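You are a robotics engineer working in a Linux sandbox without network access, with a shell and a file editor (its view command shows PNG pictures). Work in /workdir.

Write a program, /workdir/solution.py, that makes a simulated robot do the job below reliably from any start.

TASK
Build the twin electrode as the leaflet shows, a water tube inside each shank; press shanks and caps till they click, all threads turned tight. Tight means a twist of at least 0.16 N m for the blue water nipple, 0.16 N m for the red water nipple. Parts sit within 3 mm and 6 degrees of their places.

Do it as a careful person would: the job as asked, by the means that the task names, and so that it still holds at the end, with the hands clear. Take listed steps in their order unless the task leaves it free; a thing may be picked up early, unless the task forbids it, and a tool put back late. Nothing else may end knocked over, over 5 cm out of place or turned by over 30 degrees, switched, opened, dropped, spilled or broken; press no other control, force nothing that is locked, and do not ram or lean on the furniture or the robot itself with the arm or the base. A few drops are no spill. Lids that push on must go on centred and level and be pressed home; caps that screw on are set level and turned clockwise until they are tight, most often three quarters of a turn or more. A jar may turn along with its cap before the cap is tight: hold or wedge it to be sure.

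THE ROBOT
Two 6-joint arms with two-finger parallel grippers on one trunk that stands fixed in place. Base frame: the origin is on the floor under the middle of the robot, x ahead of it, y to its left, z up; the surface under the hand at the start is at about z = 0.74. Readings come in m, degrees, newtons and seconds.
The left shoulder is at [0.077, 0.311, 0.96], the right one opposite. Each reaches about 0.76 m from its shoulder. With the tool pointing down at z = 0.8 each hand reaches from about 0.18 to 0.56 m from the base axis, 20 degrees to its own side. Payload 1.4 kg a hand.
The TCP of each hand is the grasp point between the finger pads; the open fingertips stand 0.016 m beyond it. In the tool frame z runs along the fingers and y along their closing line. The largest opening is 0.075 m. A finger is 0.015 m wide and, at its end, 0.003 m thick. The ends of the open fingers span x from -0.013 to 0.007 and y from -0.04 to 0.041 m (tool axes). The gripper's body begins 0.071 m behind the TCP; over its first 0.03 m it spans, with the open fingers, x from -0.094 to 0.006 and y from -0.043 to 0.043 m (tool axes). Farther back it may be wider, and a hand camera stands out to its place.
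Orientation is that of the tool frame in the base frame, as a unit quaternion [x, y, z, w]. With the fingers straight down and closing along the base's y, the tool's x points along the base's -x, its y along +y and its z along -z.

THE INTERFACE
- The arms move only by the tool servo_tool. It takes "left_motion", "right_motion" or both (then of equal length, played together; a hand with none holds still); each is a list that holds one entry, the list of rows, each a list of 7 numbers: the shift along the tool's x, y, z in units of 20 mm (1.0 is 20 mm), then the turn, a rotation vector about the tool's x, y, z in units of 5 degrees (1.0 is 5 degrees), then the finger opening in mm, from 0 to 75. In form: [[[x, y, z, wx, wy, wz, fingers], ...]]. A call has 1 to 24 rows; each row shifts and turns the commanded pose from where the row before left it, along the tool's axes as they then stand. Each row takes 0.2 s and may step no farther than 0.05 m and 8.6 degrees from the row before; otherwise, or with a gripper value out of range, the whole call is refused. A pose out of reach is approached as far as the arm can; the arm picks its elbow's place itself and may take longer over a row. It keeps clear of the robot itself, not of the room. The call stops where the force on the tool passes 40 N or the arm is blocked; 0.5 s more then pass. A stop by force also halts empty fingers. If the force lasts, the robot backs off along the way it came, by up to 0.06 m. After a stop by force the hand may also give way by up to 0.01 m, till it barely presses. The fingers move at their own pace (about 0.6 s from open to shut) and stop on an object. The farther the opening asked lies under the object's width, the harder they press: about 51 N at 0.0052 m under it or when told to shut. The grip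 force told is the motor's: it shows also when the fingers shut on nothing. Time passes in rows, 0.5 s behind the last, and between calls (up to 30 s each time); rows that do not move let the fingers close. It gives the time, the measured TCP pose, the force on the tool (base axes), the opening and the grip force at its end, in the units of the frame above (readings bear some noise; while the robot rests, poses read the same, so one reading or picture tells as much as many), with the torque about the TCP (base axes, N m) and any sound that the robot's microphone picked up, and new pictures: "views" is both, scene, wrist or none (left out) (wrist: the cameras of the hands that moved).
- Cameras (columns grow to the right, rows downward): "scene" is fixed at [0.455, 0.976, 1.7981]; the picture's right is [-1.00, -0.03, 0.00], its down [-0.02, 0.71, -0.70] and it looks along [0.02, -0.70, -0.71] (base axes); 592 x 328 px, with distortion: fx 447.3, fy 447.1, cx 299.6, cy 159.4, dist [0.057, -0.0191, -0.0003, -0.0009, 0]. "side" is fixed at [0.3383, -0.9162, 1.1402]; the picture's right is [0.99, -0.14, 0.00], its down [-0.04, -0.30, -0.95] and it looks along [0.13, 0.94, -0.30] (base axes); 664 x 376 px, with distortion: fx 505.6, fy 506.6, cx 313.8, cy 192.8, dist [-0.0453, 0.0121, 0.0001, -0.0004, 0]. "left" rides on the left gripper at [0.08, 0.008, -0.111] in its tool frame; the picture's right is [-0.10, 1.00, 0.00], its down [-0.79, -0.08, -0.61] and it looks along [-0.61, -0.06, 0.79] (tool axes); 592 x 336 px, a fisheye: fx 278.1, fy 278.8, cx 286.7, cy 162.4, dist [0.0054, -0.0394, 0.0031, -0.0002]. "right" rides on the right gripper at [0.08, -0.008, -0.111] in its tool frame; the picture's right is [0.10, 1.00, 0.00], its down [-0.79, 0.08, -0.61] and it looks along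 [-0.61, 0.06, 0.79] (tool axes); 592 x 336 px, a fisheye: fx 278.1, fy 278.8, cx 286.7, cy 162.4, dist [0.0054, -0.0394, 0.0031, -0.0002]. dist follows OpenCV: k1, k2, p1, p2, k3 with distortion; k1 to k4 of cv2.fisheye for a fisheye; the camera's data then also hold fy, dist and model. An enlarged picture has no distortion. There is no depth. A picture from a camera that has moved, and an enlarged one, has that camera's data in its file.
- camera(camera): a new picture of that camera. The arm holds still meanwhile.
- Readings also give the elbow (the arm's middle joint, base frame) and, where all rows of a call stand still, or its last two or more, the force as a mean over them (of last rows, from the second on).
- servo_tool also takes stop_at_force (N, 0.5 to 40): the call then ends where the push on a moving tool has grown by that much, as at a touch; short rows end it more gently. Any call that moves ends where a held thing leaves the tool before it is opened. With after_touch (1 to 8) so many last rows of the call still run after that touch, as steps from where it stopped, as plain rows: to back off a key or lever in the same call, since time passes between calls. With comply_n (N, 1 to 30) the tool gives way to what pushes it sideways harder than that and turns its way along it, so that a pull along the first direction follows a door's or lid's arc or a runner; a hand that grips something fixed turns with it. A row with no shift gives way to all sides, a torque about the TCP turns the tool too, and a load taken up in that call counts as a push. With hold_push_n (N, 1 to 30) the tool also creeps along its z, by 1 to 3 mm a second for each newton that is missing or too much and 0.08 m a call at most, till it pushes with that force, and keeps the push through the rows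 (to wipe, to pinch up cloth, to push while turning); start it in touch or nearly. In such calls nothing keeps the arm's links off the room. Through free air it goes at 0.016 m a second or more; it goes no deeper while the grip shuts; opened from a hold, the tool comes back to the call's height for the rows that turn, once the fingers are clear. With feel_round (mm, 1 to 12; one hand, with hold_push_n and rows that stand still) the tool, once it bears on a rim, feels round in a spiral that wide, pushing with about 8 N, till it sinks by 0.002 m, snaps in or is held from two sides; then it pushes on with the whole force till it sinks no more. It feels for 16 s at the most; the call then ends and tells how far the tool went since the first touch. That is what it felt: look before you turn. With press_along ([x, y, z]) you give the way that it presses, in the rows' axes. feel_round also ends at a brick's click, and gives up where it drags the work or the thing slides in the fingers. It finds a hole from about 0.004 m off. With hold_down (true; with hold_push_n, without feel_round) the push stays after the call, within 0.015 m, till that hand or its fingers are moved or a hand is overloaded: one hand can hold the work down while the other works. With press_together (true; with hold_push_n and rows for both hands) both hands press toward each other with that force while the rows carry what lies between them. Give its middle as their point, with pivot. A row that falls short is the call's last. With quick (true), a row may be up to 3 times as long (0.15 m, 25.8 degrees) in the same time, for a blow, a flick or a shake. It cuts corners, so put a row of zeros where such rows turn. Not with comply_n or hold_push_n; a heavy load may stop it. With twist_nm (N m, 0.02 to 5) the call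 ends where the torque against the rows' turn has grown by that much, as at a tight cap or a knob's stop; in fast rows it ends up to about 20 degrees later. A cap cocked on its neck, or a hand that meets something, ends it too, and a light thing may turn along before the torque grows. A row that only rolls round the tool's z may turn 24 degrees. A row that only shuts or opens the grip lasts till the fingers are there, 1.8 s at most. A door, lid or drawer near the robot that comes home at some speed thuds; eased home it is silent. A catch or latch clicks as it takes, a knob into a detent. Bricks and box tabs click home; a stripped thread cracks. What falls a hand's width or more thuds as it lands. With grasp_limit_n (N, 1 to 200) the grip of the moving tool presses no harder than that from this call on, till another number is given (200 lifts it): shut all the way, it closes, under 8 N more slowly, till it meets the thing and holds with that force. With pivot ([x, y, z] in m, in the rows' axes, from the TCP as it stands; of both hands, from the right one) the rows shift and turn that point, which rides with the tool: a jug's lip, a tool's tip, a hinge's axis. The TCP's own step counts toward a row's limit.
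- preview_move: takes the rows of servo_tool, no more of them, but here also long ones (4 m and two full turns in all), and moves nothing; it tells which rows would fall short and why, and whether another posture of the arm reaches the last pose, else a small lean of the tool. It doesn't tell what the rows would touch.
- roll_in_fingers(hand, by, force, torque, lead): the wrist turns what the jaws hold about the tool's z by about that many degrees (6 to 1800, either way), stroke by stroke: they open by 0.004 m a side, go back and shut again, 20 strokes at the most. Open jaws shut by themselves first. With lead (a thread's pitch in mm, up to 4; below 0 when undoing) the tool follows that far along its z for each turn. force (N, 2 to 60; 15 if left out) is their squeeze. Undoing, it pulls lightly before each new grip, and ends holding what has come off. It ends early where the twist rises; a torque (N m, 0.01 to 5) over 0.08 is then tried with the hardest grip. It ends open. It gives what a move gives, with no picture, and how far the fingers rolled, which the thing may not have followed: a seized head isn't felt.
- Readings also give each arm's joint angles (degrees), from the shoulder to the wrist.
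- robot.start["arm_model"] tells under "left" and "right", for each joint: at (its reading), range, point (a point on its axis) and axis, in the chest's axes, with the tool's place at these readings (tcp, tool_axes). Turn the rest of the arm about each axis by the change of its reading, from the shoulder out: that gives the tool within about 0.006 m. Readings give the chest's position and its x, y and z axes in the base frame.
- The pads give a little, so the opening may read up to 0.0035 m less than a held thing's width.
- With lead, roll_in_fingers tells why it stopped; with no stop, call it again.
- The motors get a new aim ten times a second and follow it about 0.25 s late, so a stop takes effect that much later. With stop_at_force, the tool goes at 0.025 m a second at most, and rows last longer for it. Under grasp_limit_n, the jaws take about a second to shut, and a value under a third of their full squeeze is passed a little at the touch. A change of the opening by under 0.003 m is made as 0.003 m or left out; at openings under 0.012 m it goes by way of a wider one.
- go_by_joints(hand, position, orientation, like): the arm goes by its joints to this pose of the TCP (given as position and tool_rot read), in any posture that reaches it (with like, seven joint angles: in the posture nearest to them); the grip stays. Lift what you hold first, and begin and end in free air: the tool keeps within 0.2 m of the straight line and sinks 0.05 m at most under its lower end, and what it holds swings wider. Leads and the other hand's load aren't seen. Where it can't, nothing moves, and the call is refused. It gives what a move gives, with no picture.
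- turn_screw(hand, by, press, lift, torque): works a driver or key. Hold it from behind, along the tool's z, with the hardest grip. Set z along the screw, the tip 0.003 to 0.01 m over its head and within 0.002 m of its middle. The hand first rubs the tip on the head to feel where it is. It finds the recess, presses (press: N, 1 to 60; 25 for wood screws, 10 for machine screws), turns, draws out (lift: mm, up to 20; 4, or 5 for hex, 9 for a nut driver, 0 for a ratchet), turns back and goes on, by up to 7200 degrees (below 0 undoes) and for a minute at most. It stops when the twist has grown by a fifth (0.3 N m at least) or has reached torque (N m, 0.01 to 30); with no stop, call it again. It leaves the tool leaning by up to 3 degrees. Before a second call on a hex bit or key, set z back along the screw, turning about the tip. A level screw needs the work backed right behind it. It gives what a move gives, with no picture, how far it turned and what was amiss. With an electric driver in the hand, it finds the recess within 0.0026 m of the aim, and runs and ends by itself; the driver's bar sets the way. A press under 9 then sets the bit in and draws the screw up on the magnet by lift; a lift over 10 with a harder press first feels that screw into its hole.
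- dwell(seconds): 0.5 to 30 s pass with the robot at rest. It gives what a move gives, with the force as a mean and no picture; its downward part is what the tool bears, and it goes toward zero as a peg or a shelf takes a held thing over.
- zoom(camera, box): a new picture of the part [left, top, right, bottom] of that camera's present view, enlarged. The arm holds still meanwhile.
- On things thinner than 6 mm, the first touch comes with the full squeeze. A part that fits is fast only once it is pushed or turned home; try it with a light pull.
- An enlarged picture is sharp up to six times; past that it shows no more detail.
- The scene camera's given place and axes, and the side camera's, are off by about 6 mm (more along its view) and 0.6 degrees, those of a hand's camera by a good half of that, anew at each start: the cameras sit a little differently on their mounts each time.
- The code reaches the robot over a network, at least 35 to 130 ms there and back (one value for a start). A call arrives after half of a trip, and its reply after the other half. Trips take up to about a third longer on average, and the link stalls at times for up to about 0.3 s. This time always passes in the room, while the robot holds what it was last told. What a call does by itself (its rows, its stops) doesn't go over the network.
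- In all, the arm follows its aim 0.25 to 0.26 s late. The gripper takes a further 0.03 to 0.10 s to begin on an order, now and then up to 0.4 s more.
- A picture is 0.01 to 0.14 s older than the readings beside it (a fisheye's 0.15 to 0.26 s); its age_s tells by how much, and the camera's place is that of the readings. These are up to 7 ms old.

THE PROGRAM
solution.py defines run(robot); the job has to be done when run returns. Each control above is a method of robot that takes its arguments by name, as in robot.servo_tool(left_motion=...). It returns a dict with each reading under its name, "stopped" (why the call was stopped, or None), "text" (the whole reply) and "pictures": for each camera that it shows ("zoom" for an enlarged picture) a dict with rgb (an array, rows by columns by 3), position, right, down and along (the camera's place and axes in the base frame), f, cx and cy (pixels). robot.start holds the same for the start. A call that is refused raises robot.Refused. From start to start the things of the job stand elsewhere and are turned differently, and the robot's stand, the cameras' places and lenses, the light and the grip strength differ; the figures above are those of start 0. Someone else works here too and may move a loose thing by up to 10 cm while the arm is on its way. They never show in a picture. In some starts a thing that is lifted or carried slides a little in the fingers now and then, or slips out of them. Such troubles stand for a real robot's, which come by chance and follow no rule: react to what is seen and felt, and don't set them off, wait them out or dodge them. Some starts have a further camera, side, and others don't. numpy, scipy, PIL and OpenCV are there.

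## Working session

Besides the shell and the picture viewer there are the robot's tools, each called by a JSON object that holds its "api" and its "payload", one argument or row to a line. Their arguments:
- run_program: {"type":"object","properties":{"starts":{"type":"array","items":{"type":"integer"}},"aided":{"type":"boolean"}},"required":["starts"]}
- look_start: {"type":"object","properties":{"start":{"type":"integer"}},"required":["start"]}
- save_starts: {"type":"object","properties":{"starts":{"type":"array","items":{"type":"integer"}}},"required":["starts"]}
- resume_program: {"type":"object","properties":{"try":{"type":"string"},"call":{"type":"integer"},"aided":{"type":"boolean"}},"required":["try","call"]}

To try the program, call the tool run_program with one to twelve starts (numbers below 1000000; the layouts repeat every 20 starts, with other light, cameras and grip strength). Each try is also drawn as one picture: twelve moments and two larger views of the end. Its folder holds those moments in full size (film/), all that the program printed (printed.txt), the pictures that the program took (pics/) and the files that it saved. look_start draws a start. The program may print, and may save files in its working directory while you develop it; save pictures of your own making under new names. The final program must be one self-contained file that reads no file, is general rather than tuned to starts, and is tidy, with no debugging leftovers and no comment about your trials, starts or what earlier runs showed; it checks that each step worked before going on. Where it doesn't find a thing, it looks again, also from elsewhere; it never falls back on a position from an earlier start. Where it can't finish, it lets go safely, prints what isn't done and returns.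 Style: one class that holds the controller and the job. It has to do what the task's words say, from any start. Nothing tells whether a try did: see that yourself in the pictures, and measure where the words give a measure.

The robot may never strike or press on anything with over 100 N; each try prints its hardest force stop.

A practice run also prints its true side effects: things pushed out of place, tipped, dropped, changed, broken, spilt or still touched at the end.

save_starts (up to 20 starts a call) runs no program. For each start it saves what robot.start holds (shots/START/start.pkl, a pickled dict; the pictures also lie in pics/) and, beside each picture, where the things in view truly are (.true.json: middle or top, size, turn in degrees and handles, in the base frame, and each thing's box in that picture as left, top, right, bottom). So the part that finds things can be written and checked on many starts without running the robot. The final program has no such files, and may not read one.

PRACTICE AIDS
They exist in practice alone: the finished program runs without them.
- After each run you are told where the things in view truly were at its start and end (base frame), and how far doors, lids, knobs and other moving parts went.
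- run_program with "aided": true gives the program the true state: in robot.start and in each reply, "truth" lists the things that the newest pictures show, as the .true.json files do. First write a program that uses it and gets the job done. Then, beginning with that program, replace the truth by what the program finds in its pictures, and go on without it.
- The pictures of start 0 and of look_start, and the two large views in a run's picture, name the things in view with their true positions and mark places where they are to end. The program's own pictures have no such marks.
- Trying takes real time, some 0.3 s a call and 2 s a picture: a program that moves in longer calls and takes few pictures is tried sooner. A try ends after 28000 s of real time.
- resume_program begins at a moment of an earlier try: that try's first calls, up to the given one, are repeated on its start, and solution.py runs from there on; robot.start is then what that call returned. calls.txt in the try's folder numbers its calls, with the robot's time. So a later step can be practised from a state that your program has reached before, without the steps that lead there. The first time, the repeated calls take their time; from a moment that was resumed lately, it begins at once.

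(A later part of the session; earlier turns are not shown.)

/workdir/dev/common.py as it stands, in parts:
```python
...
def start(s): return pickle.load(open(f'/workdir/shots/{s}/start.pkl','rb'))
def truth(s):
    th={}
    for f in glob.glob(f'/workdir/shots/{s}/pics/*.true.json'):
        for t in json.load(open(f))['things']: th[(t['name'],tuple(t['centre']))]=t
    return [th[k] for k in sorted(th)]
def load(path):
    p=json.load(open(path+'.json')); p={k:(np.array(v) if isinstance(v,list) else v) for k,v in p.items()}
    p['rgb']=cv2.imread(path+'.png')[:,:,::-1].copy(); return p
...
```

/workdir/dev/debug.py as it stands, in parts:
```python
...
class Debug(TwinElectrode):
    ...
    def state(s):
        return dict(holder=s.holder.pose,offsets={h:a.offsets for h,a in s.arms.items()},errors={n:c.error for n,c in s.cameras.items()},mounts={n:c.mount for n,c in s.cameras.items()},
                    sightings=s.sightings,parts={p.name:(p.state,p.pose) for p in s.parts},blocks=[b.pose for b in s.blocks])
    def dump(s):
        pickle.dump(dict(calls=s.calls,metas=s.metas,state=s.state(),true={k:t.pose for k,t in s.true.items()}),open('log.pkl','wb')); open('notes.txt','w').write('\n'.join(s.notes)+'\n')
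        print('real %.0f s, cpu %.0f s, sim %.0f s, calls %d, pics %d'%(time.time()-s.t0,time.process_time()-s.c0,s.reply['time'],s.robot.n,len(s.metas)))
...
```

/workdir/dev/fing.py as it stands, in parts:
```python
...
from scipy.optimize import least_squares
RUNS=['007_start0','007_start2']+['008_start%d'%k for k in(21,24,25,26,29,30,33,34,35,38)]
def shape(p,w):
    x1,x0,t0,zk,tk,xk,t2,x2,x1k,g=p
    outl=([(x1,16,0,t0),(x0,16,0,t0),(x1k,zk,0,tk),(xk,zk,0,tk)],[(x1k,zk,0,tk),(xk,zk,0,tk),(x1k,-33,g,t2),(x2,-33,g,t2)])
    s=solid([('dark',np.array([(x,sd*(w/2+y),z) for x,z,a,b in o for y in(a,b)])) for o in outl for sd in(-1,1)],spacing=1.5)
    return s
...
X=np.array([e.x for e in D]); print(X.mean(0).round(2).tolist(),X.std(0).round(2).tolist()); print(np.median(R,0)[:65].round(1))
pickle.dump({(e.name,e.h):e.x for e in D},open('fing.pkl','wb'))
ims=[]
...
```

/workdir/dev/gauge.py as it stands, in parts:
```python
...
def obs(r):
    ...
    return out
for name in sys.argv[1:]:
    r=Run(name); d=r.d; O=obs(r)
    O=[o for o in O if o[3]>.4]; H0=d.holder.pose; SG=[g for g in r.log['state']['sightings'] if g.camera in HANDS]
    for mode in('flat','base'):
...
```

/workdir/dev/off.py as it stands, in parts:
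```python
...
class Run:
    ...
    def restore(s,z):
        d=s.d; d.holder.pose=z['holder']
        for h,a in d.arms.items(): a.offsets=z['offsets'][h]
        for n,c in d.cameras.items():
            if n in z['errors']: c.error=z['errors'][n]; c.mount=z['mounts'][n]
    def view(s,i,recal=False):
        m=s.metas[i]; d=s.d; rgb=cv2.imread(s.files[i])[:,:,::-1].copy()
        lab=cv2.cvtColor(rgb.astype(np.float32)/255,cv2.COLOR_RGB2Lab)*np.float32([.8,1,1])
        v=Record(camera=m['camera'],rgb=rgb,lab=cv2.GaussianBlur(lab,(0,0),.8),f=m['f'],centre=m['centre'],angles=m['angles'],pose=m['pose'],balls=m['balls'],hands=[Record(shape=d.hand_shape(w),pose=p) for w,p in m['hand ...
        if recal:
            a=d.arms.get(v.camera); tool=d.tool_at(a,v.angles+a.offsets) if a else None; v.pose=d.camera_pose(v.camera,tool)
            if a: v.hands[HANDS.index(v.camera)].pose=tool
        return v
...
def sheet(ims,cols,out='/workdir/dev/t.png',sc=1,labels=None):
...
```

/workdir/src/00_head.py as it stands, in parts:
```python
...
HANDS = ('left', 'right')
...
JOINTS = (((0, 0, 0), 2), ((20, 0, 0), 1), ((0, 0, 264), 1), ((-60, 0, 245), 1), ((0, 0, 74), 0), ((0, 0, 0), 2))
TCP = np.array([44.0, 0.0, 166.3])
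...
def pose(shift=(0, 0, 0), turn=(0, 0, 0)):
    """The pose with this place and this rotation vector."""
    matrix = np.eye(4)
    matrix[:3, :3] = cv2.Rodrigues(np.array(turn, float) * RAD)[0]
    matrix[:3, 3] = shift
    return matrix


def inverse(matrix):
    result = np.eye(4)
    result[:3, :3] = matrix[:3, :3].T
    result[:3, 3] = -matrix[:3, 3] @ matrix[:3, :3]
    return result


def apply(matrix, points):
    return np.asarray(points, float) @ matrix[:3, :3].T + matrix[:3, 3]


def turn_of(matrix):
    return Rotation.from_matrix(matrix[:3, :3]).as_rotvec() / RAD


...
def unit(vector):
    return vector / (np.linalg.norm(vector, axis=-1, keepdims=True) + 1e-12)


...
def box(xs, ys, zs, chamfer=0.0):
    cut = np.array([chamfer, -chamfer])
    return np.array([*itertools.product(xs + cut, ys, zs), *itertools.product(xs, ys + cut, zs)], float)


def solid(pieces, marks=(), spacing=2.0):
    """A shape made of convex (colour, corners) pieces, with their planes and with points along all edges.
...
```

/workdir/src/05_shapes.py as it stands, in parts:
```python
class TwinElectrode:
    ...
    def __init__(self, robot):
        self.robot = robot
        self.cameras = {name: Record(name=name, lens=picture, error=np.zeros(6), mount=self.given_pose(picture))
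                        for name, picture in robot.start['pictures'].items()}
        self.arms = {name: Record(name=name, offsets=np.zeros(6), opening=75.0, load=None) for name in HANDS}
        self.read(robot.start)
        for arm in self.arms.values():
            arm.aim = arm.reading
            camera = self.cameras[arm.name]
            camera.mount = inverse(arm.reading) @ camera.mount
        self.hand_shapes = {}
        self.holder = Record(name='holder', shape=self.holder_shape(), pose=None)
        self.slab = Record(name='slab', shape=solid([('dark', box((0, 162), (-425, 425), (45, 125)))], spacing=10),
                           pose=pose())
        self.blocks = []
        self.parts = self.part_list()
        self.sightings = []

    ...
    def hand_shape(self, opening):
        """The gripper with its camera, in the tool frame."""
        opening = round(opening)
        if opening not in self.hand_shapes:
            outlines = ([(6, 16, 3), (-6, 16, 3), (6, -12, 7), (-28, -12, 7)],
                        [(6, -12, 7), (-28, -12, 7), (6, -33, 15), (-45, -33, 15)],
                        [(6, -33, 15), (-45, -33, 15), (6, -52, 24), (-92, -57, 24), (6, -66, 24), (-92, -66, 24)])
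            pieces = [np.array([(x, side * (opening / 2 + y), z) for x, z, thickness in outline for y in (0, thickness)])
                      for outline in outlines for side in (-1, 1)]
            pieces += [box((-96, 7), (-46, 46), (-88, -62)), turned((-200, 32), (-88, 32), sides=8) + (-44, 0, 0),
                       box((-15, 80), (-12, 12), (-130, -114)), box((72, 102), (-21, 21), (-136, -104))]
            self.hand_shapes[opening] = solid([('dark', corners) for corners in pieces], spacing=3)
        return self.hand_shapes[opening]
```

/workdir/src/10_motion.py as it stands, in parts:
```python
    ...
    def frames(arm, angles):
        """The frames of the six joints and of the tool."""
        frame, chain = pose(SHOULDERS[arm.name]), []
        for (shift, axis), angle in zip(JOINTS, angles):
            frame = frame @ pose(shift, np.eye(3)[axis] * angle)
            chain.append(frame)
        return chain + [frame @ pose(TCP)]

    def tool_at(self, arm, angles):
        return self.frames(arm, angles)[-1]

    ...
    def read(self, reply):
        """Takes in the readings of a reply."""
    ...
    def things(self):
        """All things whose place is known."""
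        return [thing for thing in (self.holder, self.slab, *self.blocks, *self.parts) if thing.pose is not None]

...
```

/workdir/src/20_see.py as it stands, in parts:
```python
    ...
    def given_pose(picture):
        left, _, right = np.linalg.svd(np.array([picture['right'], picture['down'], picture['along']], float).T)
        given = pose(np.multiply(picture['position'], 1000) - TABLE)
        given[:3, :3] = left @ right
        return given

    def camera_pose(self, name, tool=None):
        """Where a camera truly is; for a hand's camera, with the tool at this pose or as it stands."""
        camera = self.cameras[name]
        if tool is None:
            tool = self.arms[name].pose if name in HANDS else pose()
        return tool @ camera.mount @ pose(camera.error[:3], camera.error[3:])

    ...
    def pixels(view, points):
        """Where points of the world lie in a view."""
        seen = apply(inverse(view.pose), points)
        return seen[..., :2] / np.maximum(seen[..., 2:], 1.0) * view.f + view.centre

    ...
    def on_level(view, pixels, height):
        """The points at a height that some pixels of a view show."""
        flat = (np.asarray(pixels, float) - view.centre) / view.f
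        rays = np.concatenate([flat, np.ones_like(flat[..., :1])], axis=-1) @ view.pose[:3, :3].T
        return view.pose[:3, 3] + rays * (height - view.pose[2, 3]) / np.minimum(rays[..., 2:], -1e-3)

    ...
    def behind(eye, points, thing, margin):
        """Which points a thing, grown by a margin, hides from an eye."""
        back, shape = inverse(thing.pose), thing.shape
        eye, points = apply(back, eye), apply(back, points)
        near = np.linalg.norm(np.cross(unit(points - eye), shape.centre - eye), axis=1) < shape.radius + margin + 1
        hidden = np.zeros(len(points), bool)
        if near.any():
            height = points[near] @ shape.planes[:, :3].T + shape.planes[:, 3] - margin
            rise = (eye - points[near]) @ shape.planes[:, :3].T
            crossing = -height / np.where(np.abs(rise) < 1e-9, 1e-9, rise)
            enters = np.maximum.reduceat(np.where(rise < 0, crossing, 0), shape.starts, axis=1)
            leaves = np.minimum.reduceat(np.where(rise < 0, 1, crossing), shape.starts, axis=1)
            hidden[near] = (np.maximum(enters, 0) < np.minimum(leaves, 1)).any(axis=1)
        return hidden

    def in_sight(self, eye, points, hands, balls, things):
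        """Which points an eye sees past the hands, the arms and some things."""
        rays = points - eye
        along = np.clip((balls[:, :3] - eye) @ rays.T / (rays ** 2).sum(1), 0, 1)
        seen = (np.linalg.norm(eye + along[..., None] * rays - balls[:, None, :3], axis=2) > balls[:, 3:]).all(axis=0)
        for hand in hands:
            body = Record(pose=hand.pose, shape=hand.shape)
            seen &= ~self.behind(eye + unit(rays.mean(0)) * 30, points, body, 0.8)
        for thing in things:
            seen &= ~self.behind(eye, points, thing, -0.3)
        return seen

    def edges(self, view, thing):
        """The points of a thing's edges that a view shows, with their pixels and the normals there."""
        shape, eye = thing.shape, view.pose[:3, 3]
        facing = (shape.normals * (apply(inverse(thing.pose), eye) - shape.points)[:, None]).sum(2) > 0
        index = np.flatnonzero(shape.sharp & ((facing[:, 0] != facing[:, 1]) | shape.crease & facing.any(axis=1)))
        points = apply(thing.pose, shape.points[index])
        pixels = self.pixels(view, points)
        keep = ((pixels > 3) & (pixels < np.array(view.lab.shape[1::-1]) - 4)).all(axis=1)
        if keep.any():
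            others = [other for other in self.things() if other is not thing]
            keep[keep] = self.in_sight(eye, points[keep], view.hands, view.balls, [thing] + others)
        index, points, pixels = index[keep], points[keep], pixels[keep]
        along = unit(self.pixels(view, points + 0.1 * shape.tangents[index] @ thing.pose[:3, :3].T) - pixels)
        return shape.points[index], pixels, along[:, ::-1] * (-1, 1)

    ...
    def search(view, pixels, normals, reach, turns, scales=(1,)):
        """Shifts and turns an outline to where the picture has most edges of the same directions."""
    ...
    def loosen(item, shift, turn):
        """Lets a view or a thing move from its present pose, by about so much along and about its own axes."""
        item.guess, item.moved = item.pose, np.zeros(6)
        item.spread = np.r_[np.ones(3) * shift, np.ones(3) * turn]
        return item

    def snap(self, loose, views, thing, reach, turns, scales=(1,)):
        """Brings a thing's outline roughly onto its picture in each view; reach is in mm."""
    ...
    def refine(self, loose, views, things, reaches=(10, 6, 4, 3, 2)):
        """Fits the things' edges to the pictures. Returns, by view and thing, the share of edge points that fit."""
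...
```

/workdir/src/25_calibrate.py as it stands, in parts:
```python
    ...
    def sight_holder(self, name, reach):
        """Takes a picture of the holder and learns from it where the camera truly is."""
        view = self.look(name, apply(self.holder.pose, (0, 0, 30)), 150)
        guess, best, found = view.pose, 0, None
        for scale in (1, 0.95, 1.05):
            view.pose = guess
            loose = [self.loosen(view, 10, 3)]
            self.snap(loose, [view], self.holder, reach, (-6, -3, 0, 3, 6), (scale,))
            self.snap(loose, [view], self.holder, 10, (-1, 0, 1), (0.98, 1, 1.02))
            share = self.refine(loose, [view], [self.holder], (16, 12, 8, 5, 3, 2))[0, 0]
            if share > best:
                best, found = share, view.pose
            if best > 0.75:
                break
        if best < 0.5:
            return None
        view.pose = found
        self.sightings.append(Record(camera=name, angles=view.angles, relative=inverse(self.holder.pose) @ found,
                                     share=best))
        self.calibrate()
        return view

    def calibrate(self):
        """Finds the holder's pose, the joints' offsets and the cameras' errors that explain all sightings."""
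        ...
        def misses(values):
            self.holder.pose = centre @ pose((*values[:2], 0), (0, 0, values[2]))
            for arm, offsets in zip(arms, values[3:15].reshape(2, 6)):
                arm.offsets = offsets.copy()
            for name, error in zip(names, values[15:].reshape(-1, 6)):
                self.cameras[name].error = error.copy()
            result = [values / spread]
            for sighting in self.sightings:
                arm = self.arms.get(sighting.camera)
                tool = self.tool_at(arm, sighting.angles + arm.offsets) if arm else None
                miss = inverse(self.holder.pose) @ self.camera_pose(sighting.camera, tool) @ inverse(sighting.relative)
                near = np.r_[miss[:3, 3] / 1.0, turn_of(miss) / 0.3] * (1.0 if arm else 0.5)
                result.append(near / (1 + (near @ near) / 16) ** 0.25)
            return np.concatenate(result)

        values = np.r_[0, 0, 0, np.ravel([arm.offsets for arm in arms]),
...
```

View /workdir/dev/t.png

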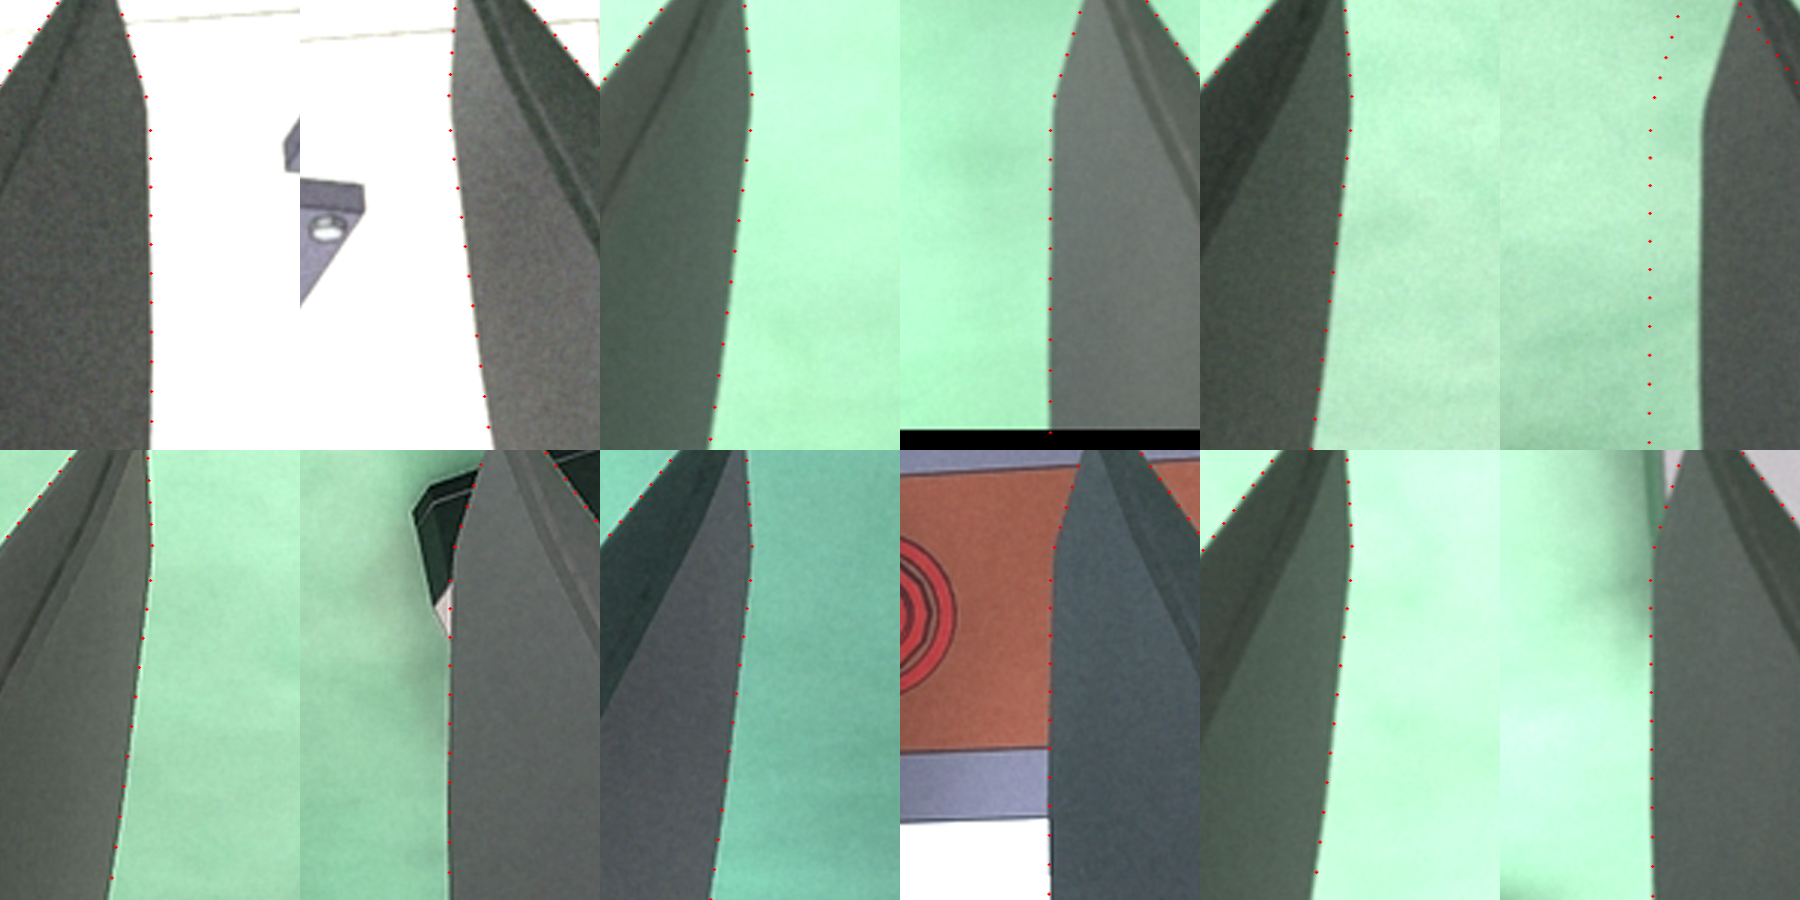

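```bash
cd /workdir/dev; cat > gauge2.py <<'EOF'
from off import *
from scipy.optimize import least_squares
FX=pickle.load(open('fing.pkl','rb'))
RUNS=['007_start0','007_start2']+['008_start%d'%k for k in(21,24,25,26,29,30,33,34,35,38)]
if not os.path.exists('gauge2.pkl'):
    src=open('gauge.py').read().split('for name in sys.argv')[0]; exec(src); out={}
    for name in RUNS:
        r=Run(name); out[name]=[(v.camera,v.angles,v.f,v.centre,c,px,q,n) for v,c,px,q,n,e in obs(r)]
    pickle.dump(out,open('gauge2.pkl','wb'))
OB=pickle.load(open('gauge2.pkl','rb'))
def torques(d,a,ang):
    F=d.frames(a,ang); ms=[(1,apply(F[1],(0,0,130)),1.3),(2,apply(F[2],(-50,0,130)),1.0),(3,apply(F[3],(0,0,50)),.45),(4,apply(F[4],(-10,0,20)),.4),(5,apply(F[6],(-38,0,-95)),.7)]
    return np.array([sum(np.cross(p-F[j][:3,3],(0,0,-9.81*m))@F[j][:3,JOINTS[j][1]] for k,p,m in ms if k>=j)/1000 for j in range(6)])
def fit(name,mode,show=False):
    r=RR[name]; d=r.d; H0=r.log['state']['holder']; SG=[g for g in r.log['state']['sightings'] if g.camera in HANDS]; O=[o for o in OB[name] if o[6]>.72]
    TQ={id(x):torques(d,d.arms[c],x) for c,x in [(g.camera,g.angles) for g in SG]+[o[:2] for o in O]}
    e=1e-6; sp=np.r_[100,100,30,[1,1,1.5,2.5,2.5,2.5]*2,([3]*3+[.35]*3)*2,20,20,2,.03 if 's' in mode else e,10 if 'z' in mode else e,[e,.3,.3,2,2,2] if 'g' in mode else [e]*6]
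    def res(x):
        H=H0@pose((x[0],x[1],x[31]),(0,0,x[2])); o=[]
        def cam(n,a):
            k=HANDS.index(n); d.cameras[n].error=x[15+6*k:21+6*k]; return d.camera_pose(n,d.tool_at(d.arms[n],a+x[3+6*k:9+6*k]+x[32:38]*TQ[id(a)]))
        for g in SG:
            rel=g.relative.copy(); rel[:3,3]*=1+x[30]; m=inverse(H)@cam(g.camera,g.angles)@inverse(rel); o.append(np.r_[m[:3,3],turn_of(m)/.3])
        for c,a,f,cen,P,px,q,n in O:
            v=Record(pose=cam(c,a),f=f,centre=cen); P=apply(pose((x[27],x[28],x[31]),(0,0,x[29])),P); o.append((d.pixels(v,P)-px)/f*np.linalg.norm(P-v.pose[:3,3]))
        for k,h in enumerate(HANDS):
            if (name,h) in FX:
                f=FX[name,h]; m=d.cameras[h].mount; y=x[15+6*k:21+6*k]; o.append((inverse(m@pose(f[:3],f[3:]))[:3,3]-inverse(m@pose(y[:3],y[3:]))[:3,3])/.5)
        o=np.concatenate(o); return np.r_[o/(1+o*o/9)**.25,x/sp]
    z=least_squares(res,np.zeros(len(sp)),x_scale=sp,max_nfev=8); return z.cost,z.x
RR={n:Run(n) for n in RUNS}
for mode in('','s','z','g','gz','gs'):
    out=[fit(n,mode) for n in RUNS]; X=np.array([o[1] for o in out]); print(repr(mode),'cost',np.array([o[0] for o in out]).round(0),'dq mean',(X[:,3:9].mean(0)+X[:,9:15].mean(0))/2,'extra',np.median(X[:,30:],0).round(3).tolist(),X[:,30:].std(0).round(3).tolist())
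print(torques(RR[RUNS[0]].d,RR[RUNS[0]].d.arms['left'],[0,50,50,50,20,30]))
EOF
python3 gauge2.py
```

```text
'' cost [ 22.  26.  34.  47.  33.  76.  35.  18. 168. 158.  23.  41.] dq mean [-0.3  0.4  0.5 -0.2 -0.1  0.4] extra [-0.0, 0.0, -0.0, 0.0, 0.0, -0.0, 0.0, 0.0] [0.0, 0.0, 0.0, 0.0, 0.0, 0.0, 0.0, 0.0]
's' cost [ 22.  25.  34.  46.  30.  76.  35.  18. 166. 158.  22.  41.] dq mean [-0.3  0.4  0.5 -0.2 -0.1  0.4] extra [-0.001, 0.0, 0.0, 0.0, 0.0, -0.0, -0.0, 0.0] [0.003, 0.0, 0.0, 0.0, 0.0, 0.0, 0.0, 0.0]
'z' cost [ 22.  26.  33.  45.  31.  67.  32.  17. 165. 154.  22.  38.] dq mean [-0.3  0.1  0.1  0.3 -0.1  0.4] extra [-0.0, 3.607, -0.0, 0.0, 0.0, 0.0, -0.0, 0.0] [0.0, 2.015, 0.0, 0.0, 0.0, 0.0, 0.0, 0.0]
'g' cost [ 20.  18.  32.  45.  32.  70.  33.  17. 166. 155.  21.  36.] dq mean [-0.3 -0.   0.1 -0.2 -0.1  0.4] extra [-0.0, 0.0, 0.0, 0.021, 0.134, -0.155, 0.423, 0.014] [0.0, 0.0, 0.0, 0.01, 0.099, 0.214, 0.557, 0.04]
'gz' cost [ 19.  18.  31.  43.  29.  65.  30.  16. 164. 152.  20.  35.] dq mean [-0.3 -0.3  0.1  0.3 -0.1  0.4] extra [-0.0, 4.414, 0.0, 0.025, 0.049, -0.001, 0.096, 0.015] [0.0, 2.354, 0.0, 0.011, 0.106, 0.14, 0.619, 0.045]
'gs' cost [ 20.  18.  32.  45.  29.  70.  33.  17. 164. 155.  20.  36.] dq mean [-0.3 -0.   0.1 -0.2 -0.1  0.4] extra [-0.0, 0.0, -0.0, 0.021, 0.133, -0.2, 0.217, 0.014] [0.003, 0.0, 0.0, 0.012, 0.096, 0.183, 0.529, 0.042]
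[ 0.  12.3  6.   0.8 -0.2  0. ]
```

```bash
cd /workdir; python3 - <<'EOF'
import re
def sub(f,a,b):
    s=open(f).read(); assert s.count(a)==1,(f,a,s.count(a)); open(f,'w').write(s.replace(a,b))
f='src/20_see.py'
sub(f,"hidden[near] = (np.maximum(enters, 0) < np.minimum(leaves, 1)).any(axis=1)","hidden[near] = ((np.maximum(enters, 0) < leaves) & (leaves < 1)).any(axis=1)")
sub(f,"""            body = Record(pose=hand.pose, shape=hand.shape)
            seen &= ~self.behind(eye + unit(rays.mean(0)) * 30, points, body, 0.8)""","""            seen &= ~self.behind(eye, points, hand, 0.8)""")
sub(f,"""            others = [other for other in self.things() if other is not thing]
            keep[keep] = self.in_sight(eye, points[keep], view.hands, view.balls, [thing] + others)""","""            hands, others = ([item for item in items if item is not thing] for items in (view.hands, self.things()))
            keep[keep] = self.in_sight(eye, points[keep], hands, view.balls, [thing] + others)""")
f='src/05_shapes.py'
sub(f,"""            outlines = ([(6, 16, 3), (-6, 16, 3), (6, -12, 7), (-28, -12, 7)],
                        [(6, -12, 7), (-28, -12, 7), (6, -33, 15), (-45, -33, 15)],
                        [(6, -33, 15), (-45, -33, 15), (6, -52, 24), (-92, -57, 24), (6, -66, 24), (-92, -66, 24)])
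            pieces = [np.array([(x, side * (opening / 2 + y), z) for x, z, thickness in outline for y in (0, thickness)])
                      for outline in outlines for side in (-1, 1)]
""","""            # Cuts across a finger: z, then its span in x, then its span in y beyond half the opening.
            cuts = ((16, (-6, 5.7), (0, 2.8)), (-12, (-28.2, 6.6), (0, 7)), (-33, (-46, 6.6), (1.6, 15.7)),
                    (-56, (-92, 6.6), (2, 25)), (-66, (-92, 6.6), (2, 25)))
            pieces = [np.array([(x, side * (opening / 2 + y), z) for z, xs, ys in pair for x in xs for y in ys])
                      for pair in zip(cuts, cuts[1:]) for side in (-1, 1)]
""")
sub(f,"box((-15, 80), (-12, 12), (-130, -114))","box((-15, 66), (-12, 12), (-130, -114))")
sub(f,"""            self.hand_shapes[opening] = solid([('dark', corners) for corners in pieces], spacing=3)
""","""            shape = solid([('dark', corners) for corners in pieces], spacing=3)
            shape.sharp = (shape.points[:, 2] > -32) & (np.abs(shape.points[:, 2] + 12) > 0.1)
            self.hand_shapes[opening] = shape
""")
f='src/25_calibrate.py'
sub(f,"""        view.pose = found
        self.sightings.append(Record(camera=name, angles=view.angles, relative=inverse(self.holder.pose) @ found,
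                                     share=best))
        self.calibrate()
        return view
""","""        self.sightings.append(Record(camera=name, angles=view.angles, relative=inverse(self.holder.pose) @ found))
        if name in HANDS:
            view.pose = guess
            self.sight_fingers(view)
        self.calibrate()
        view.pose = self.holder.pose @ self.sightings[-1].relative
        return view

    def sight_fingers(self, view):
        \"\"\"Learns from the outline of the open fingers where the TCP lies before the hand's camera.\"\"\"
        hand, guess = view.hands[HANDS.index(view.camera)], view.pose
        for scale in (1, 0.97, 1.03, 0.94, 1.06):
            view.pose = guess
            loose = [self.loosen(view, 4, 0.3)]
            self.snap(loose, [view], hand, 9, (0,), (scale - 0.01, scale + 0.01))
            if len(self.edges(view, hand)[0]) > 90 and self.refine(loose, [view], [hand])[0, 0] > 0.7:
                self.cameras[view.camera].tcps.append(apply(inverse(view.pose), hand.pose[:3, 3]))
                return
""")
sub(f,"""            return np.concatenate(result)
""","""            for name in HANDS:
                if self.cameras[name].tcps:
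                    tcp = inverse(self.camera_pose(name, pose()))[:3, 3]
                    result.append((tcp - np.median(self.cameras[name].tcps, axis=0)) / 0.4)
            return np.concatenate(result)
""")
sub('src/05_shapes.py',"""Record(name=name, lens=picture, error=np.zeros(6), mount=self.given_pose(picture))
""","""Record(name=name, lens=picture, mount=self.given_pose(picture), error=np.zeros(6),
                                     tcps=[])
""")
EOF
cat > dev/ed.py <<'EOF'
import re
def sub(f,a,b):
    f='/workdir/'+f; s=open(f).read(); assert s.count(a)==1,(f,a[:60],s.count(a)); open(f,'w').write(s.replace(a,b))
def method(f,name,new):
    """replace a whole method (with its decorator)"""
    f='/workdir/'+f; s=open(f).read(); m=re.search(r'(    @staticmethod\n)?    def %s\(.*?(?=\n    (def |@|# ---)|\Z)'%name,s,re.S); assert m,name
    open(f,'w').write(s[:m.start()]+(new.strip('\n')+'\n' if new.strip() else '')+s[m.end()+(0 if new.strip() else 1):]+('\n' if m.end()==len(s) else ''))
EOF
cd dev; cat > recal.py <<'EOF'
"""recalibrate the data runs with fingers, find truth->robot transform, cache"""
from off import *
from scipy.optimize import least_squares
RUNS=['007_start0','007_start2']+['008_start%d'%k for k in(21,24,25,26,29,30,33,34,35,38)]
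OB=pickle.load(open('gauge2.pkl','rb')); out={}
for name in RUNS:
    r=Run(name); d=r.d; d.sightings=r.log['state']['sightings']
    for i,m in enumerate(r.metas):
        if m['tag']=='cal': d.sight_fingers(r.view(i,True))
    d.calibrate(); z=d.state()
    O=[o for o in OB[name] if o[6]>.72]; G=[]
    for c,a,f,cen,P,px,q,n in O:
        v=Record(pose=d.camera_pose(c,d.tool_at(d.arms[c],a+d.arms[c].offsets)),f=f,centre=cen); G.append((P,d.on_level(v,px,P[2])))
    G=np.array(G); s=least_squares(lambda x:(apply(pose((x[0],x[1],0),(0,0,x[2])),G[:,0])-G[:,1])[:,:2].ravel(),np.zeros(3),loss='soft_l1'); x=s.x
    z['frame']=pose((x[0],x[1],0),(0,0,x[2])); out[name]=z
    print(name,[len(d.cameras[h].tcps) for h in HANDS],[np.ptp(d.cameras[h].tcps,axis=0).round(1) for h in HANDS if d.cameras[h].tcps],'frame',x,'res',np.median(np.abs(s.fun)).round(1),'holder true',apply(inverse(z['frame']),d.holder.pose[:3,3]),(turn_of(d.holder.pose)[2]-x[2]).round(1))
pickle.dump(out,open('recal.pkl','wb'))
ims=[]
for name in RUNS[2:]:
    r=Run(name); I=[i for i,m in enumerate(r.metas) if m['tag']=='scene']; ims+=[r.view(I[k]).rgb[:,:,::-1] for k in ((2,5) if len(ims)%4 else (1,6))]
sheet(ims,4,sc=.8)
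EOF
python3 recal.py
```

```text
007_start0 [4, 5] [array([0. , 0.1, 0.1]), array([0.1, 0.2, 0.3])] frame [-8.8 -0.1 -0.2] res 0.7 holder true [529.1  -0.2  -0. ] -0.2
007_start2 [6, 0] [array([0. , 0.1, 0.1])] frame [ 9.1  0.  -0.7] res 0.9 holder true [372.8 441.5   0. ] 45.4
008_start21 [5, 3] [array([0.1, 0.1, 0.2]), array([0., 0., 0.])] frame [2.9 2.4 1.1] res 1.0 holder true [527.7 101.   -0. ] 0.2
008_start24 [4, 4] [array([0. , 0.1, 0.2]), array([0.1, 0.1, 0. ])] frame [-4.8 11.6 -2.4] res 1.5 holder true [526.8 102.   -0. ] 1.2
008_start25 [5, 3] [array([0. , 0.1, 0.1]), array([0. , 0. , 0.1])] frame [-7.7  0.1 -0.1] res 0.5 holder true [ 528.6 -100.     0. ] 0.1
008_start26 [4, 6] [array([0. , 0. , 0.1]), array([0.1, 0.1, 0.3])] frame [-11.3   6.8  -2.6] res 1.6 holder true [529.4  -0.   -0. ] 0.2
008_start29 [4, 4] [array([0.1, 0.1, 0.1]), array([0.1, 0.1, 0.1])] frame [-0.2  1.1 -1.4] res 1.4 holder true [529.7  48.9   0. ] 0.1
008_start30 [4, 4] [array([0.1, 0.1, 0.1]), array([0. , 0.1, 0.1])] frame [-2.5  2.  -0.3] res 0.7 holder true [529.2  50.    0. ] 0.0
008_start33 [5, 3] [array([0. , 0.2, 0.4]), array([0. , 0.1, 0.1])] frame [-8.5  1.  -0.4] res 0.9 holder true [528.8 -98.4  -0. ] 0.5
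008_start34 [6, 4] [array([0.1, 0.4, 0.6]), array([0., 0., 0.])] frame [-2.4 -1.2  2.8] res 0.8 holder true [529.8   1.2   0. ] 0.2
008_start35 [4, 4] [array([0.1, 0.1, 0.1]), array([0.1, 0.1, 0.2])] frame [ 5.2  2.3 -0.2] res 0.6 holder true [530.1  48.2   0. ] -0.3
008_start38 [5, 4] [array([0.1, 0.2, 0.4]), array([0.1, 0.1, 0.1])] frame [-9.7  1.4  1. ] res 1.5 holder true [529.4  -1.6  -0. ] -0.0
```

View /workdir/dev/t.png

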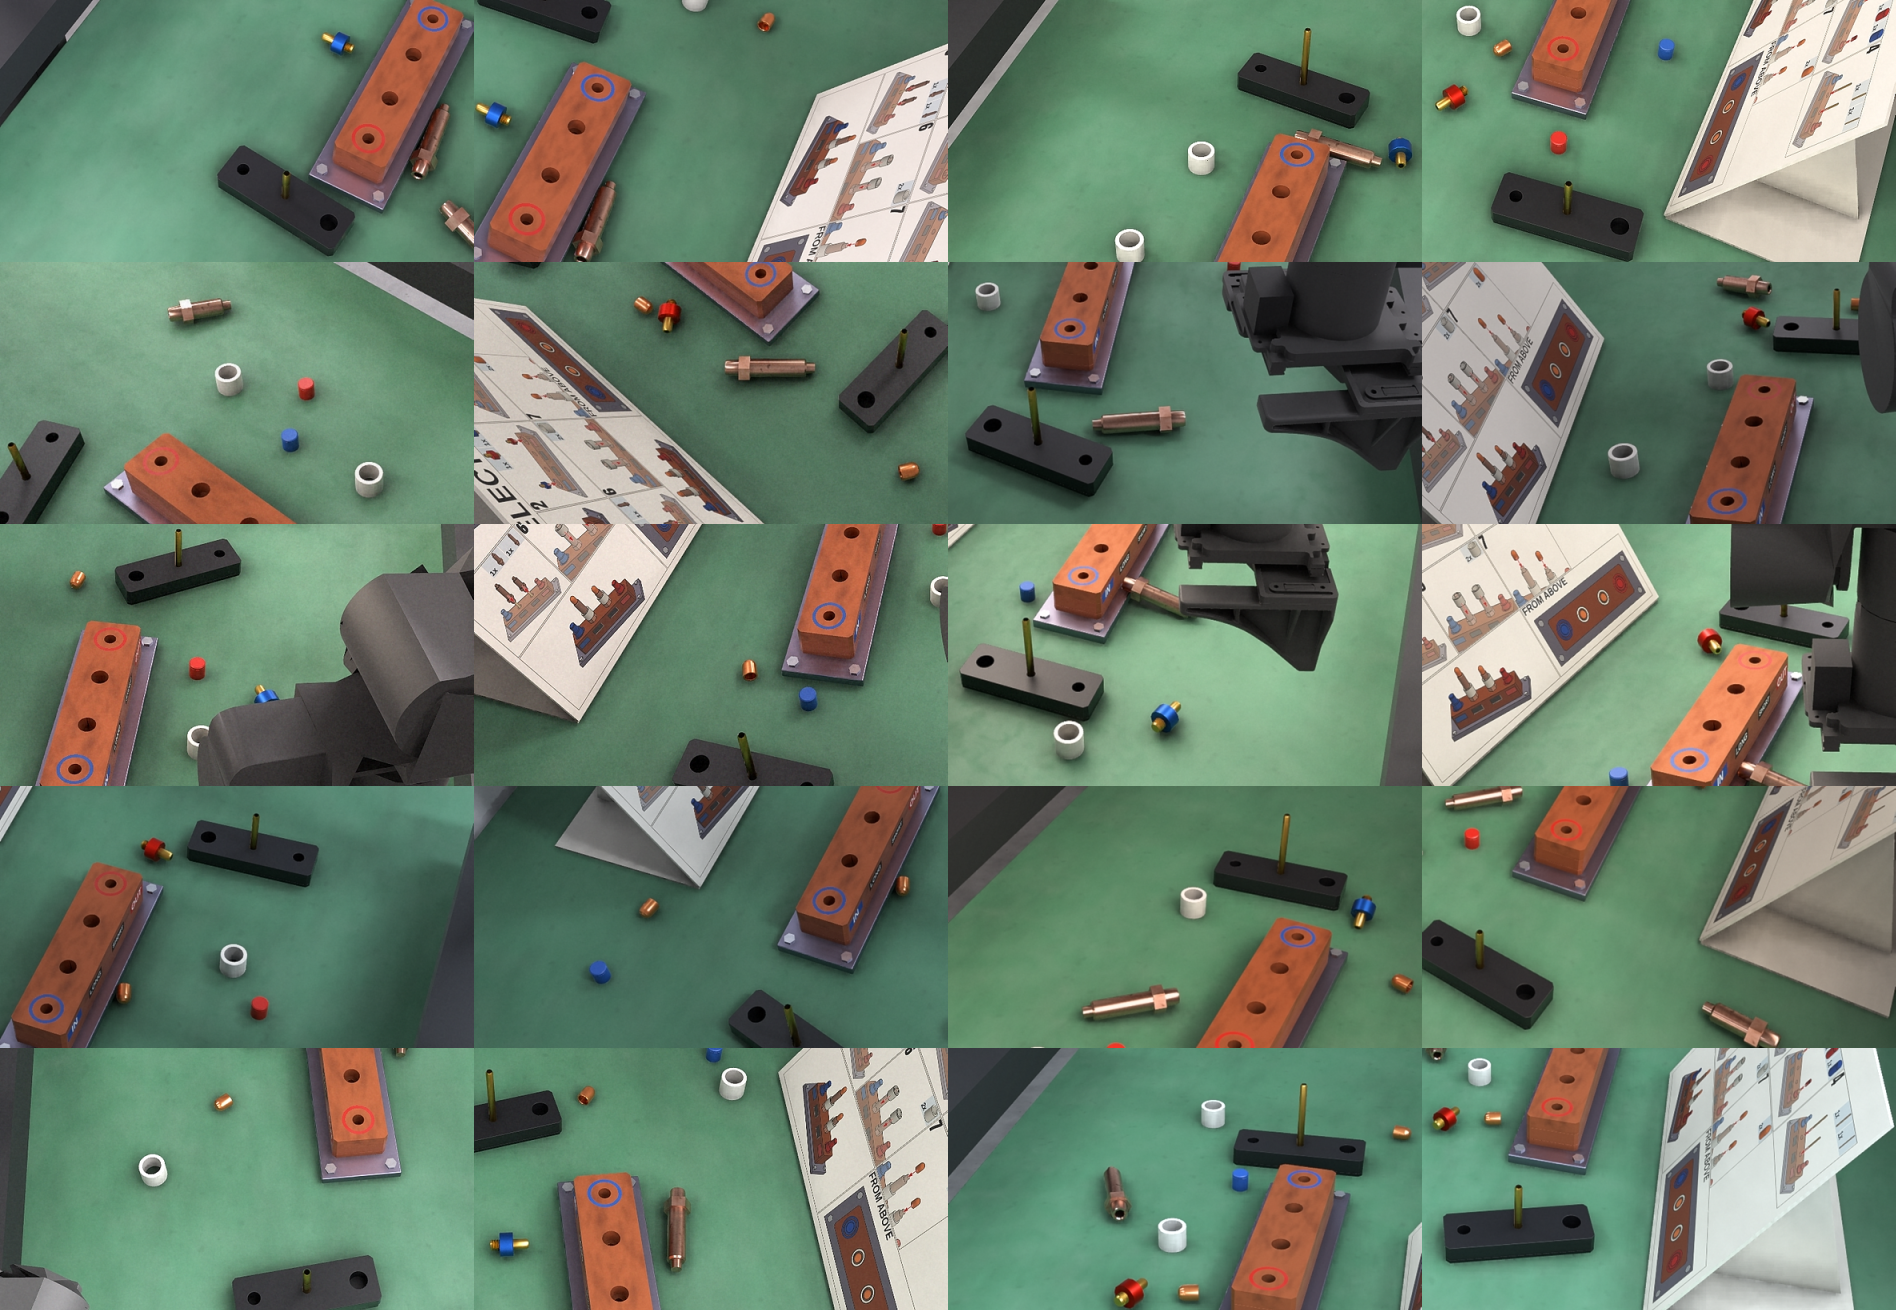

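```bash
cd /workdir/dev; cat > data.py <<'EOF'
from off import *
RC=pickle.load(open('/workdir/dev/recal.pkl','rb')); RUNS=list(RC)
BLOCK=solid([('black',box((-25,25),(-75,75),(0,21),4))],spacing=3); BLOCK.sharp=BLOCK.piece>=0
def load(name):
    r=Run(name); z=RC[name]; r.restore(z); d=r.d
    r.truth={k:z['frame']@T for k,T in r.log['true'].items()}
    return r
def with_truth(r):
    d=r.d
    for p in d.parts: p.pose=r.truth.get(p.name)
    d.blocks=[Record(name=k,shape=BLOCK,pose=T) for k,T in r.truth.items() if k.endswith('block')]
EOF
cat > col.py <<'EOF'
from data import *
def feats(rgb):
    x=np.log(cv2.GaussianBlur(rgb.astype(np.float32),(0,0),1)+8); s=x[::4,::4].reshape(-1,3); g=s[(s[:,1]>s[:,0]+.15)&(s[:,1]>s[:,2]+.03)]
    t=np.median(g,0); x=x-t; return np.dstack([x[...,0]-x[...,1],x[...,2]-x[...,1],x[...,1]]),t
Z={};T=[]; rng=np.random.default_rng(0)
for name in RUNS:
    r=load(name); d=r.d; with_truth(r)
    for i,m in enumerate(r.metas):
        if not(m['tag']=='scene' or m['tag'].startswith('close')): continue
        v=r.view(i,True); F,t=feats(v.rgb); T.append([t[0]-t[1],t[2]-t[1],t[1]]); allm=np.zeros(F.shape[:2],np.uint8)
        for p in d.parts+d.blocks+[d.holder]:
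            if p.pose is None or len(d.edges(v,p)[0])<25: continue
            P0=p.pose; lo=[d.loosen(p,4,1)]; d.snap(lo,[v],p,8,(0,)); q=d.refine(lo,[v],[p],(5,3,2))[0,0]
            lab=np.zeros(F.shape[:2],np.uint8); order=np.argsort([-np.linalg.norm(apply(p.pose,c.mean(0))-v.pose[:3,3]) for _,c in p.shape.pieces])
            if p is d.holder: order=[1,2,3,4,5,0]
            for k in order: cv2.fillConvexPoly(lab,cv2.convexHull(d.pixels(v,apply(p.pose,p.shape.pieces[k][1])).astype(np.float32)).round().astype(np.int32),int(k)+1)
            allm|=lab>0
            if q>.45:
              for k,(c,pts) in enumerate(p.shape.pieces):
                ys,xs=np.nonzero(cv2.erode((lab==k+1).astype(np.uint8),np.ones((3,3))))
                if not len(xs): continue
                j=rng.choice(len(xs),min(len(xs),60),replace=False); ys,xs=ys[j],xs[j]; P=d.on_level(v,np.c_[xs,ys],apply(p.pose,pts)[:,2].max())
                ok=d.in_sight(v.pose[:3,3],P,v.hands,v.balls,[o for o in d.things() if o is not p])
                key=c+(' tube' if getattr(p,'kind','')=='tube' else ' cap' if getattr(p,'kind','')=='cap' else '')
                Z.setdefault(key,[]).append(F[ys,xs][ok])
              if p in d.parts if False else hasattr(p,'kind') and p.kind!='tube':
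                ys,xs=np.nonzero(cv2.dilate(lab,np.ones((21,21)))*(cv2.dilate(lab,np.ones((7,7)))==0)); j=rng.choice(len(xs),60); Z.setdefault('around',[]).append(F[ys[j],xs[j]])
            p.pose=P0
Z={k:np.vstack(z) for k,z in Z.items()}; pickle.dump(Z,open('col.pkl','wb')); T=np.array(T); print(np.percentile(T,[0,5,50,95,100],axis=0).round(2).tolist())
ims=[];L=[]
for k,z in Z.items():
    im=np.zeros((200,480,3),np.uint8)
    for o,j,(lo,hi) in((0,1,(-1.5,1.5)),(240,2,(-2,1.2))):
        h=np.histogram2d(z[:,j],z[:,0],bins=(100,120),range=((lo,hi),(-1,3)))[0][::-1]; im[:,o:o+240]=cv2.resize(cv2.applyColorMap(np.uint8(255*np.log1p(h)/np.log1p(h.max())),cv2.COLORMAP_INFERNO),None,fx=2,fy=2,interpolation=0)
        for u in(0,.5,1,2): im[::3,o+int((u+1)*60)]=160
        for w in(-1,0,1): im[int((hi-w)/(hi-lo)*200),o:o+240:3]=160
    ims.append(im); L.append('%s %d'%(k,len(z)))
sheet(ims,4,labels=L)
EOF
time python3 col.py
```

```text
[[-0.45, -0.28, 4.48], [-0.42, -0.25, 4.72], [-0.34, -0.2, 4.99], [-0.25, -0.14, 5.26], [-0.21, -0.13, 5.49]]
real	1m3.332s
user	1m3.434s
sys	0m0.276s
```

View /workdir/dev/t.png

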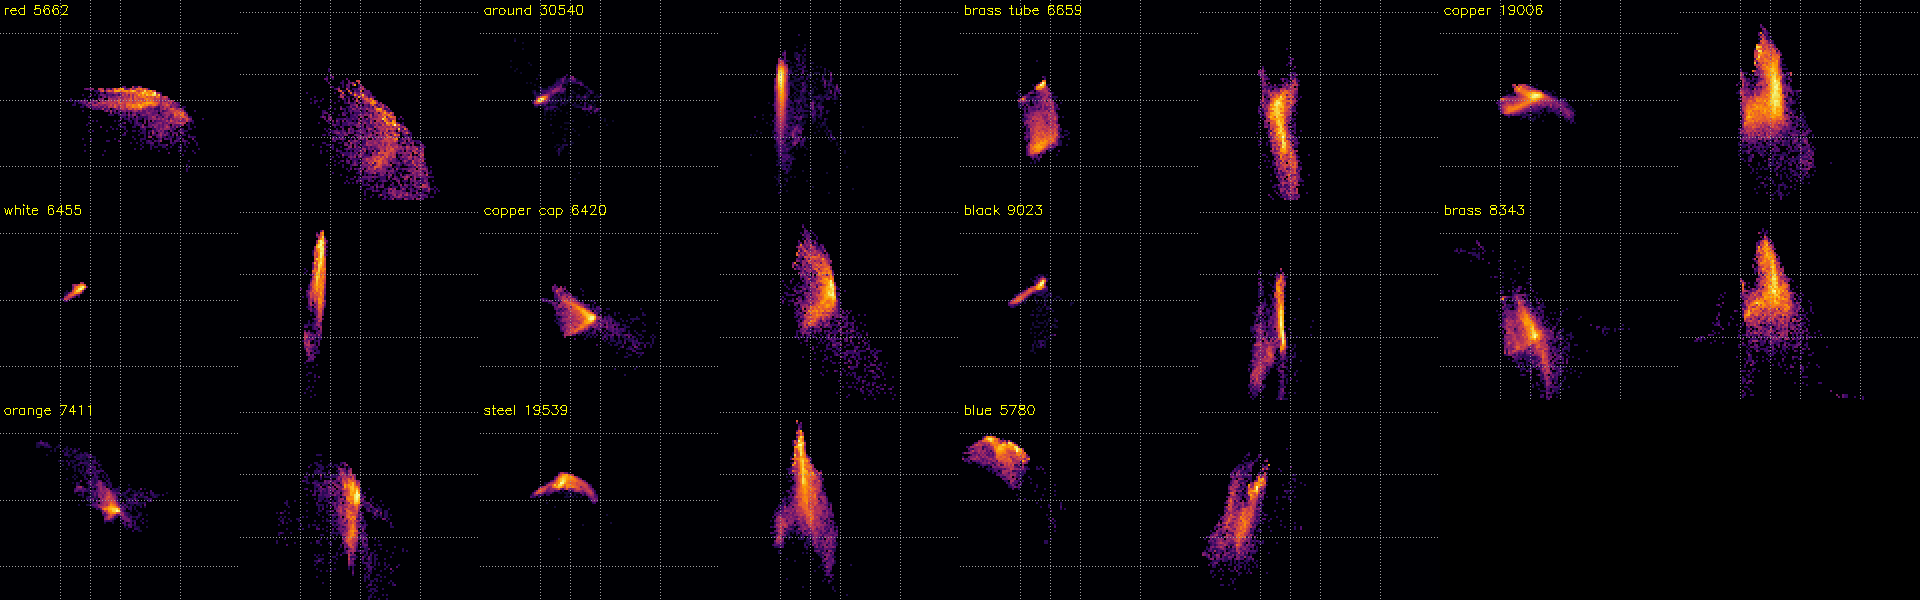

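```bash
cd /workdir/dev; python3 - <<'EOF'
import pickle,numpy as np,cv2
Z=pickle.load(open('col.pkl','rb')); rng=np.random.default_rng(0)
Z['table']=Z.pop('around'); Z['table']=Z['table'][(np.abs(Z['table'][:,0])<.2)&(np.abs(Z['table'][:,1])<.15)]
Z['brass']=np.vstack([Z['brass'],Z.pop('brass tube')]); Z['brass']=Z['brass'][(Z['brass'][:,1]<-.05)&(Z['brass'][:,0]<1.1)]
Z['black']=Z['black'][Z['black'][:,1]>-.1]; Z['orange']=Z['orange'][Z['orange'][:,0]>.7]; Z['blue']=Z['blue'][Z['blue'][:,0]<.5]
for k,K in(('table',2),('red',2),('blue',2),('brass',3),('copper',4),('copper cap',3),('white',2),('black',3),('orange',2),('steel',3)):
    z=Z[k].astype(float); best=None
    for rep in range(5):
        m=z[rng.choice(len(z),K)]; s=np.tile(z.std(0),(K,1)); w=np.ones(K)/K
        for it in range(60):
            p=w*np.exp(-.5*(((z[:,None]-m)/s)**2).sum(2))/s.prod(1); tot=p.sum(1,keepdims=True)+.01; r=p/tot; n=r.sum(0)+1e-9
            m=r.T@z/n[:,None]; s=np.sqrt((r[:,:,None]*(z[:,None]-m)**2).sum(0)/n[:,None]+np.array([.02,.02,.1])**2); w=n/n.sum()
        ll=np.log(tot).mean()
        if best is None or ll>best[0]: best=(ll,m,s,w)
    ll,m,s,w=best; print(repr(k)+':',[tuple(np.r_[m[i],s[i]*1.15,w[i]].round(2).tolist()) for i in np.argsort(-w)])
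EOF
```

```text
'table': [(0.02, 0.01, -0.13, 0.04, 0.03, 0.24, 0.95), (0.04, 0.01, -0.81, 0.08, 0.06, 0.4, 0.05)]
'red': [(1.26, 0.02, -0.87, 0.35, 0.11, 0.43, 0.73), (1.73, -0.29, -1.66, 0.34, 0.18, 0.39, 0.27)]
'blue': [(-0.37, 0.73, -0.77, 0.2, 0.18, 0.39, 0.7), (-0.05, 0.72, -0.19, 0.1, 0.11, 0.21, 0.3)]
'brass': [(0.5, -0.44, -0.43, 0.12, 0.19, 0.73, 0.54), (0.27, -0.57, -0.61, 0.11, 0.21, 0.3, 0.33), (0.76, -0.85, -0.51, 0.13, 0.29, 0.35, 0.12)]
'copper': [(0.58, 0.06, -0.27, 0.09, 0.05, 0.34, 0.55), (0.27, -0.09, -0.61, 0.16, 0.07, 0.28, 0.27), (0.38, 0.15, 0.31, 0.09, 0.05, 0.22, 0.13), (0.84, -0.08, -1.14, 0.26, 0.1, 0.6, 0.05)]
'copper cap': [(0.81, -0.25, -0.22, 0.09, 0.07, 0.25, 0.46), (0.69, -0.36, -0.68, 0.25, 0.12, 0.29, 0.3), (0.52, -0.06, 0.11, 0.16, 0.11, 0.34, 0.24)]
'white': [(0.34, 0.17, 0.12, 0.05, 0.04, 0.4, 0.86), (0.21, 0.08, -0.59, 0.08, 0.05, 0.52, 0.14)]
'black': [(0.36, 0.25, -0.85, 0.04, 0.04, 0.29, 0.49), (0.09, 0.08, -1.36, 0.17, 0.11, 0.57, 0.27), (0.32, 0.19, -0.38, 0.05, 0.04, 0.3, 0.24)]
'orange': [(0.9, -0.14, -0.31, 0.08, 0.04, 0.21, 0.56), (0.86, -0.09, -0.75, 0.11, 0.14, 0.4, 0.44)]
'steel': [(0.45, 0.29, -0.28, 0.11, 0.07, 0.36, 0.51), (0.34, 0.24, 0.33, 0.06, 0.05, 0.27, 0.36), (0.43, 0.17, -0.77, 0.4, 0.07, 0.41, 0.13)]
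```

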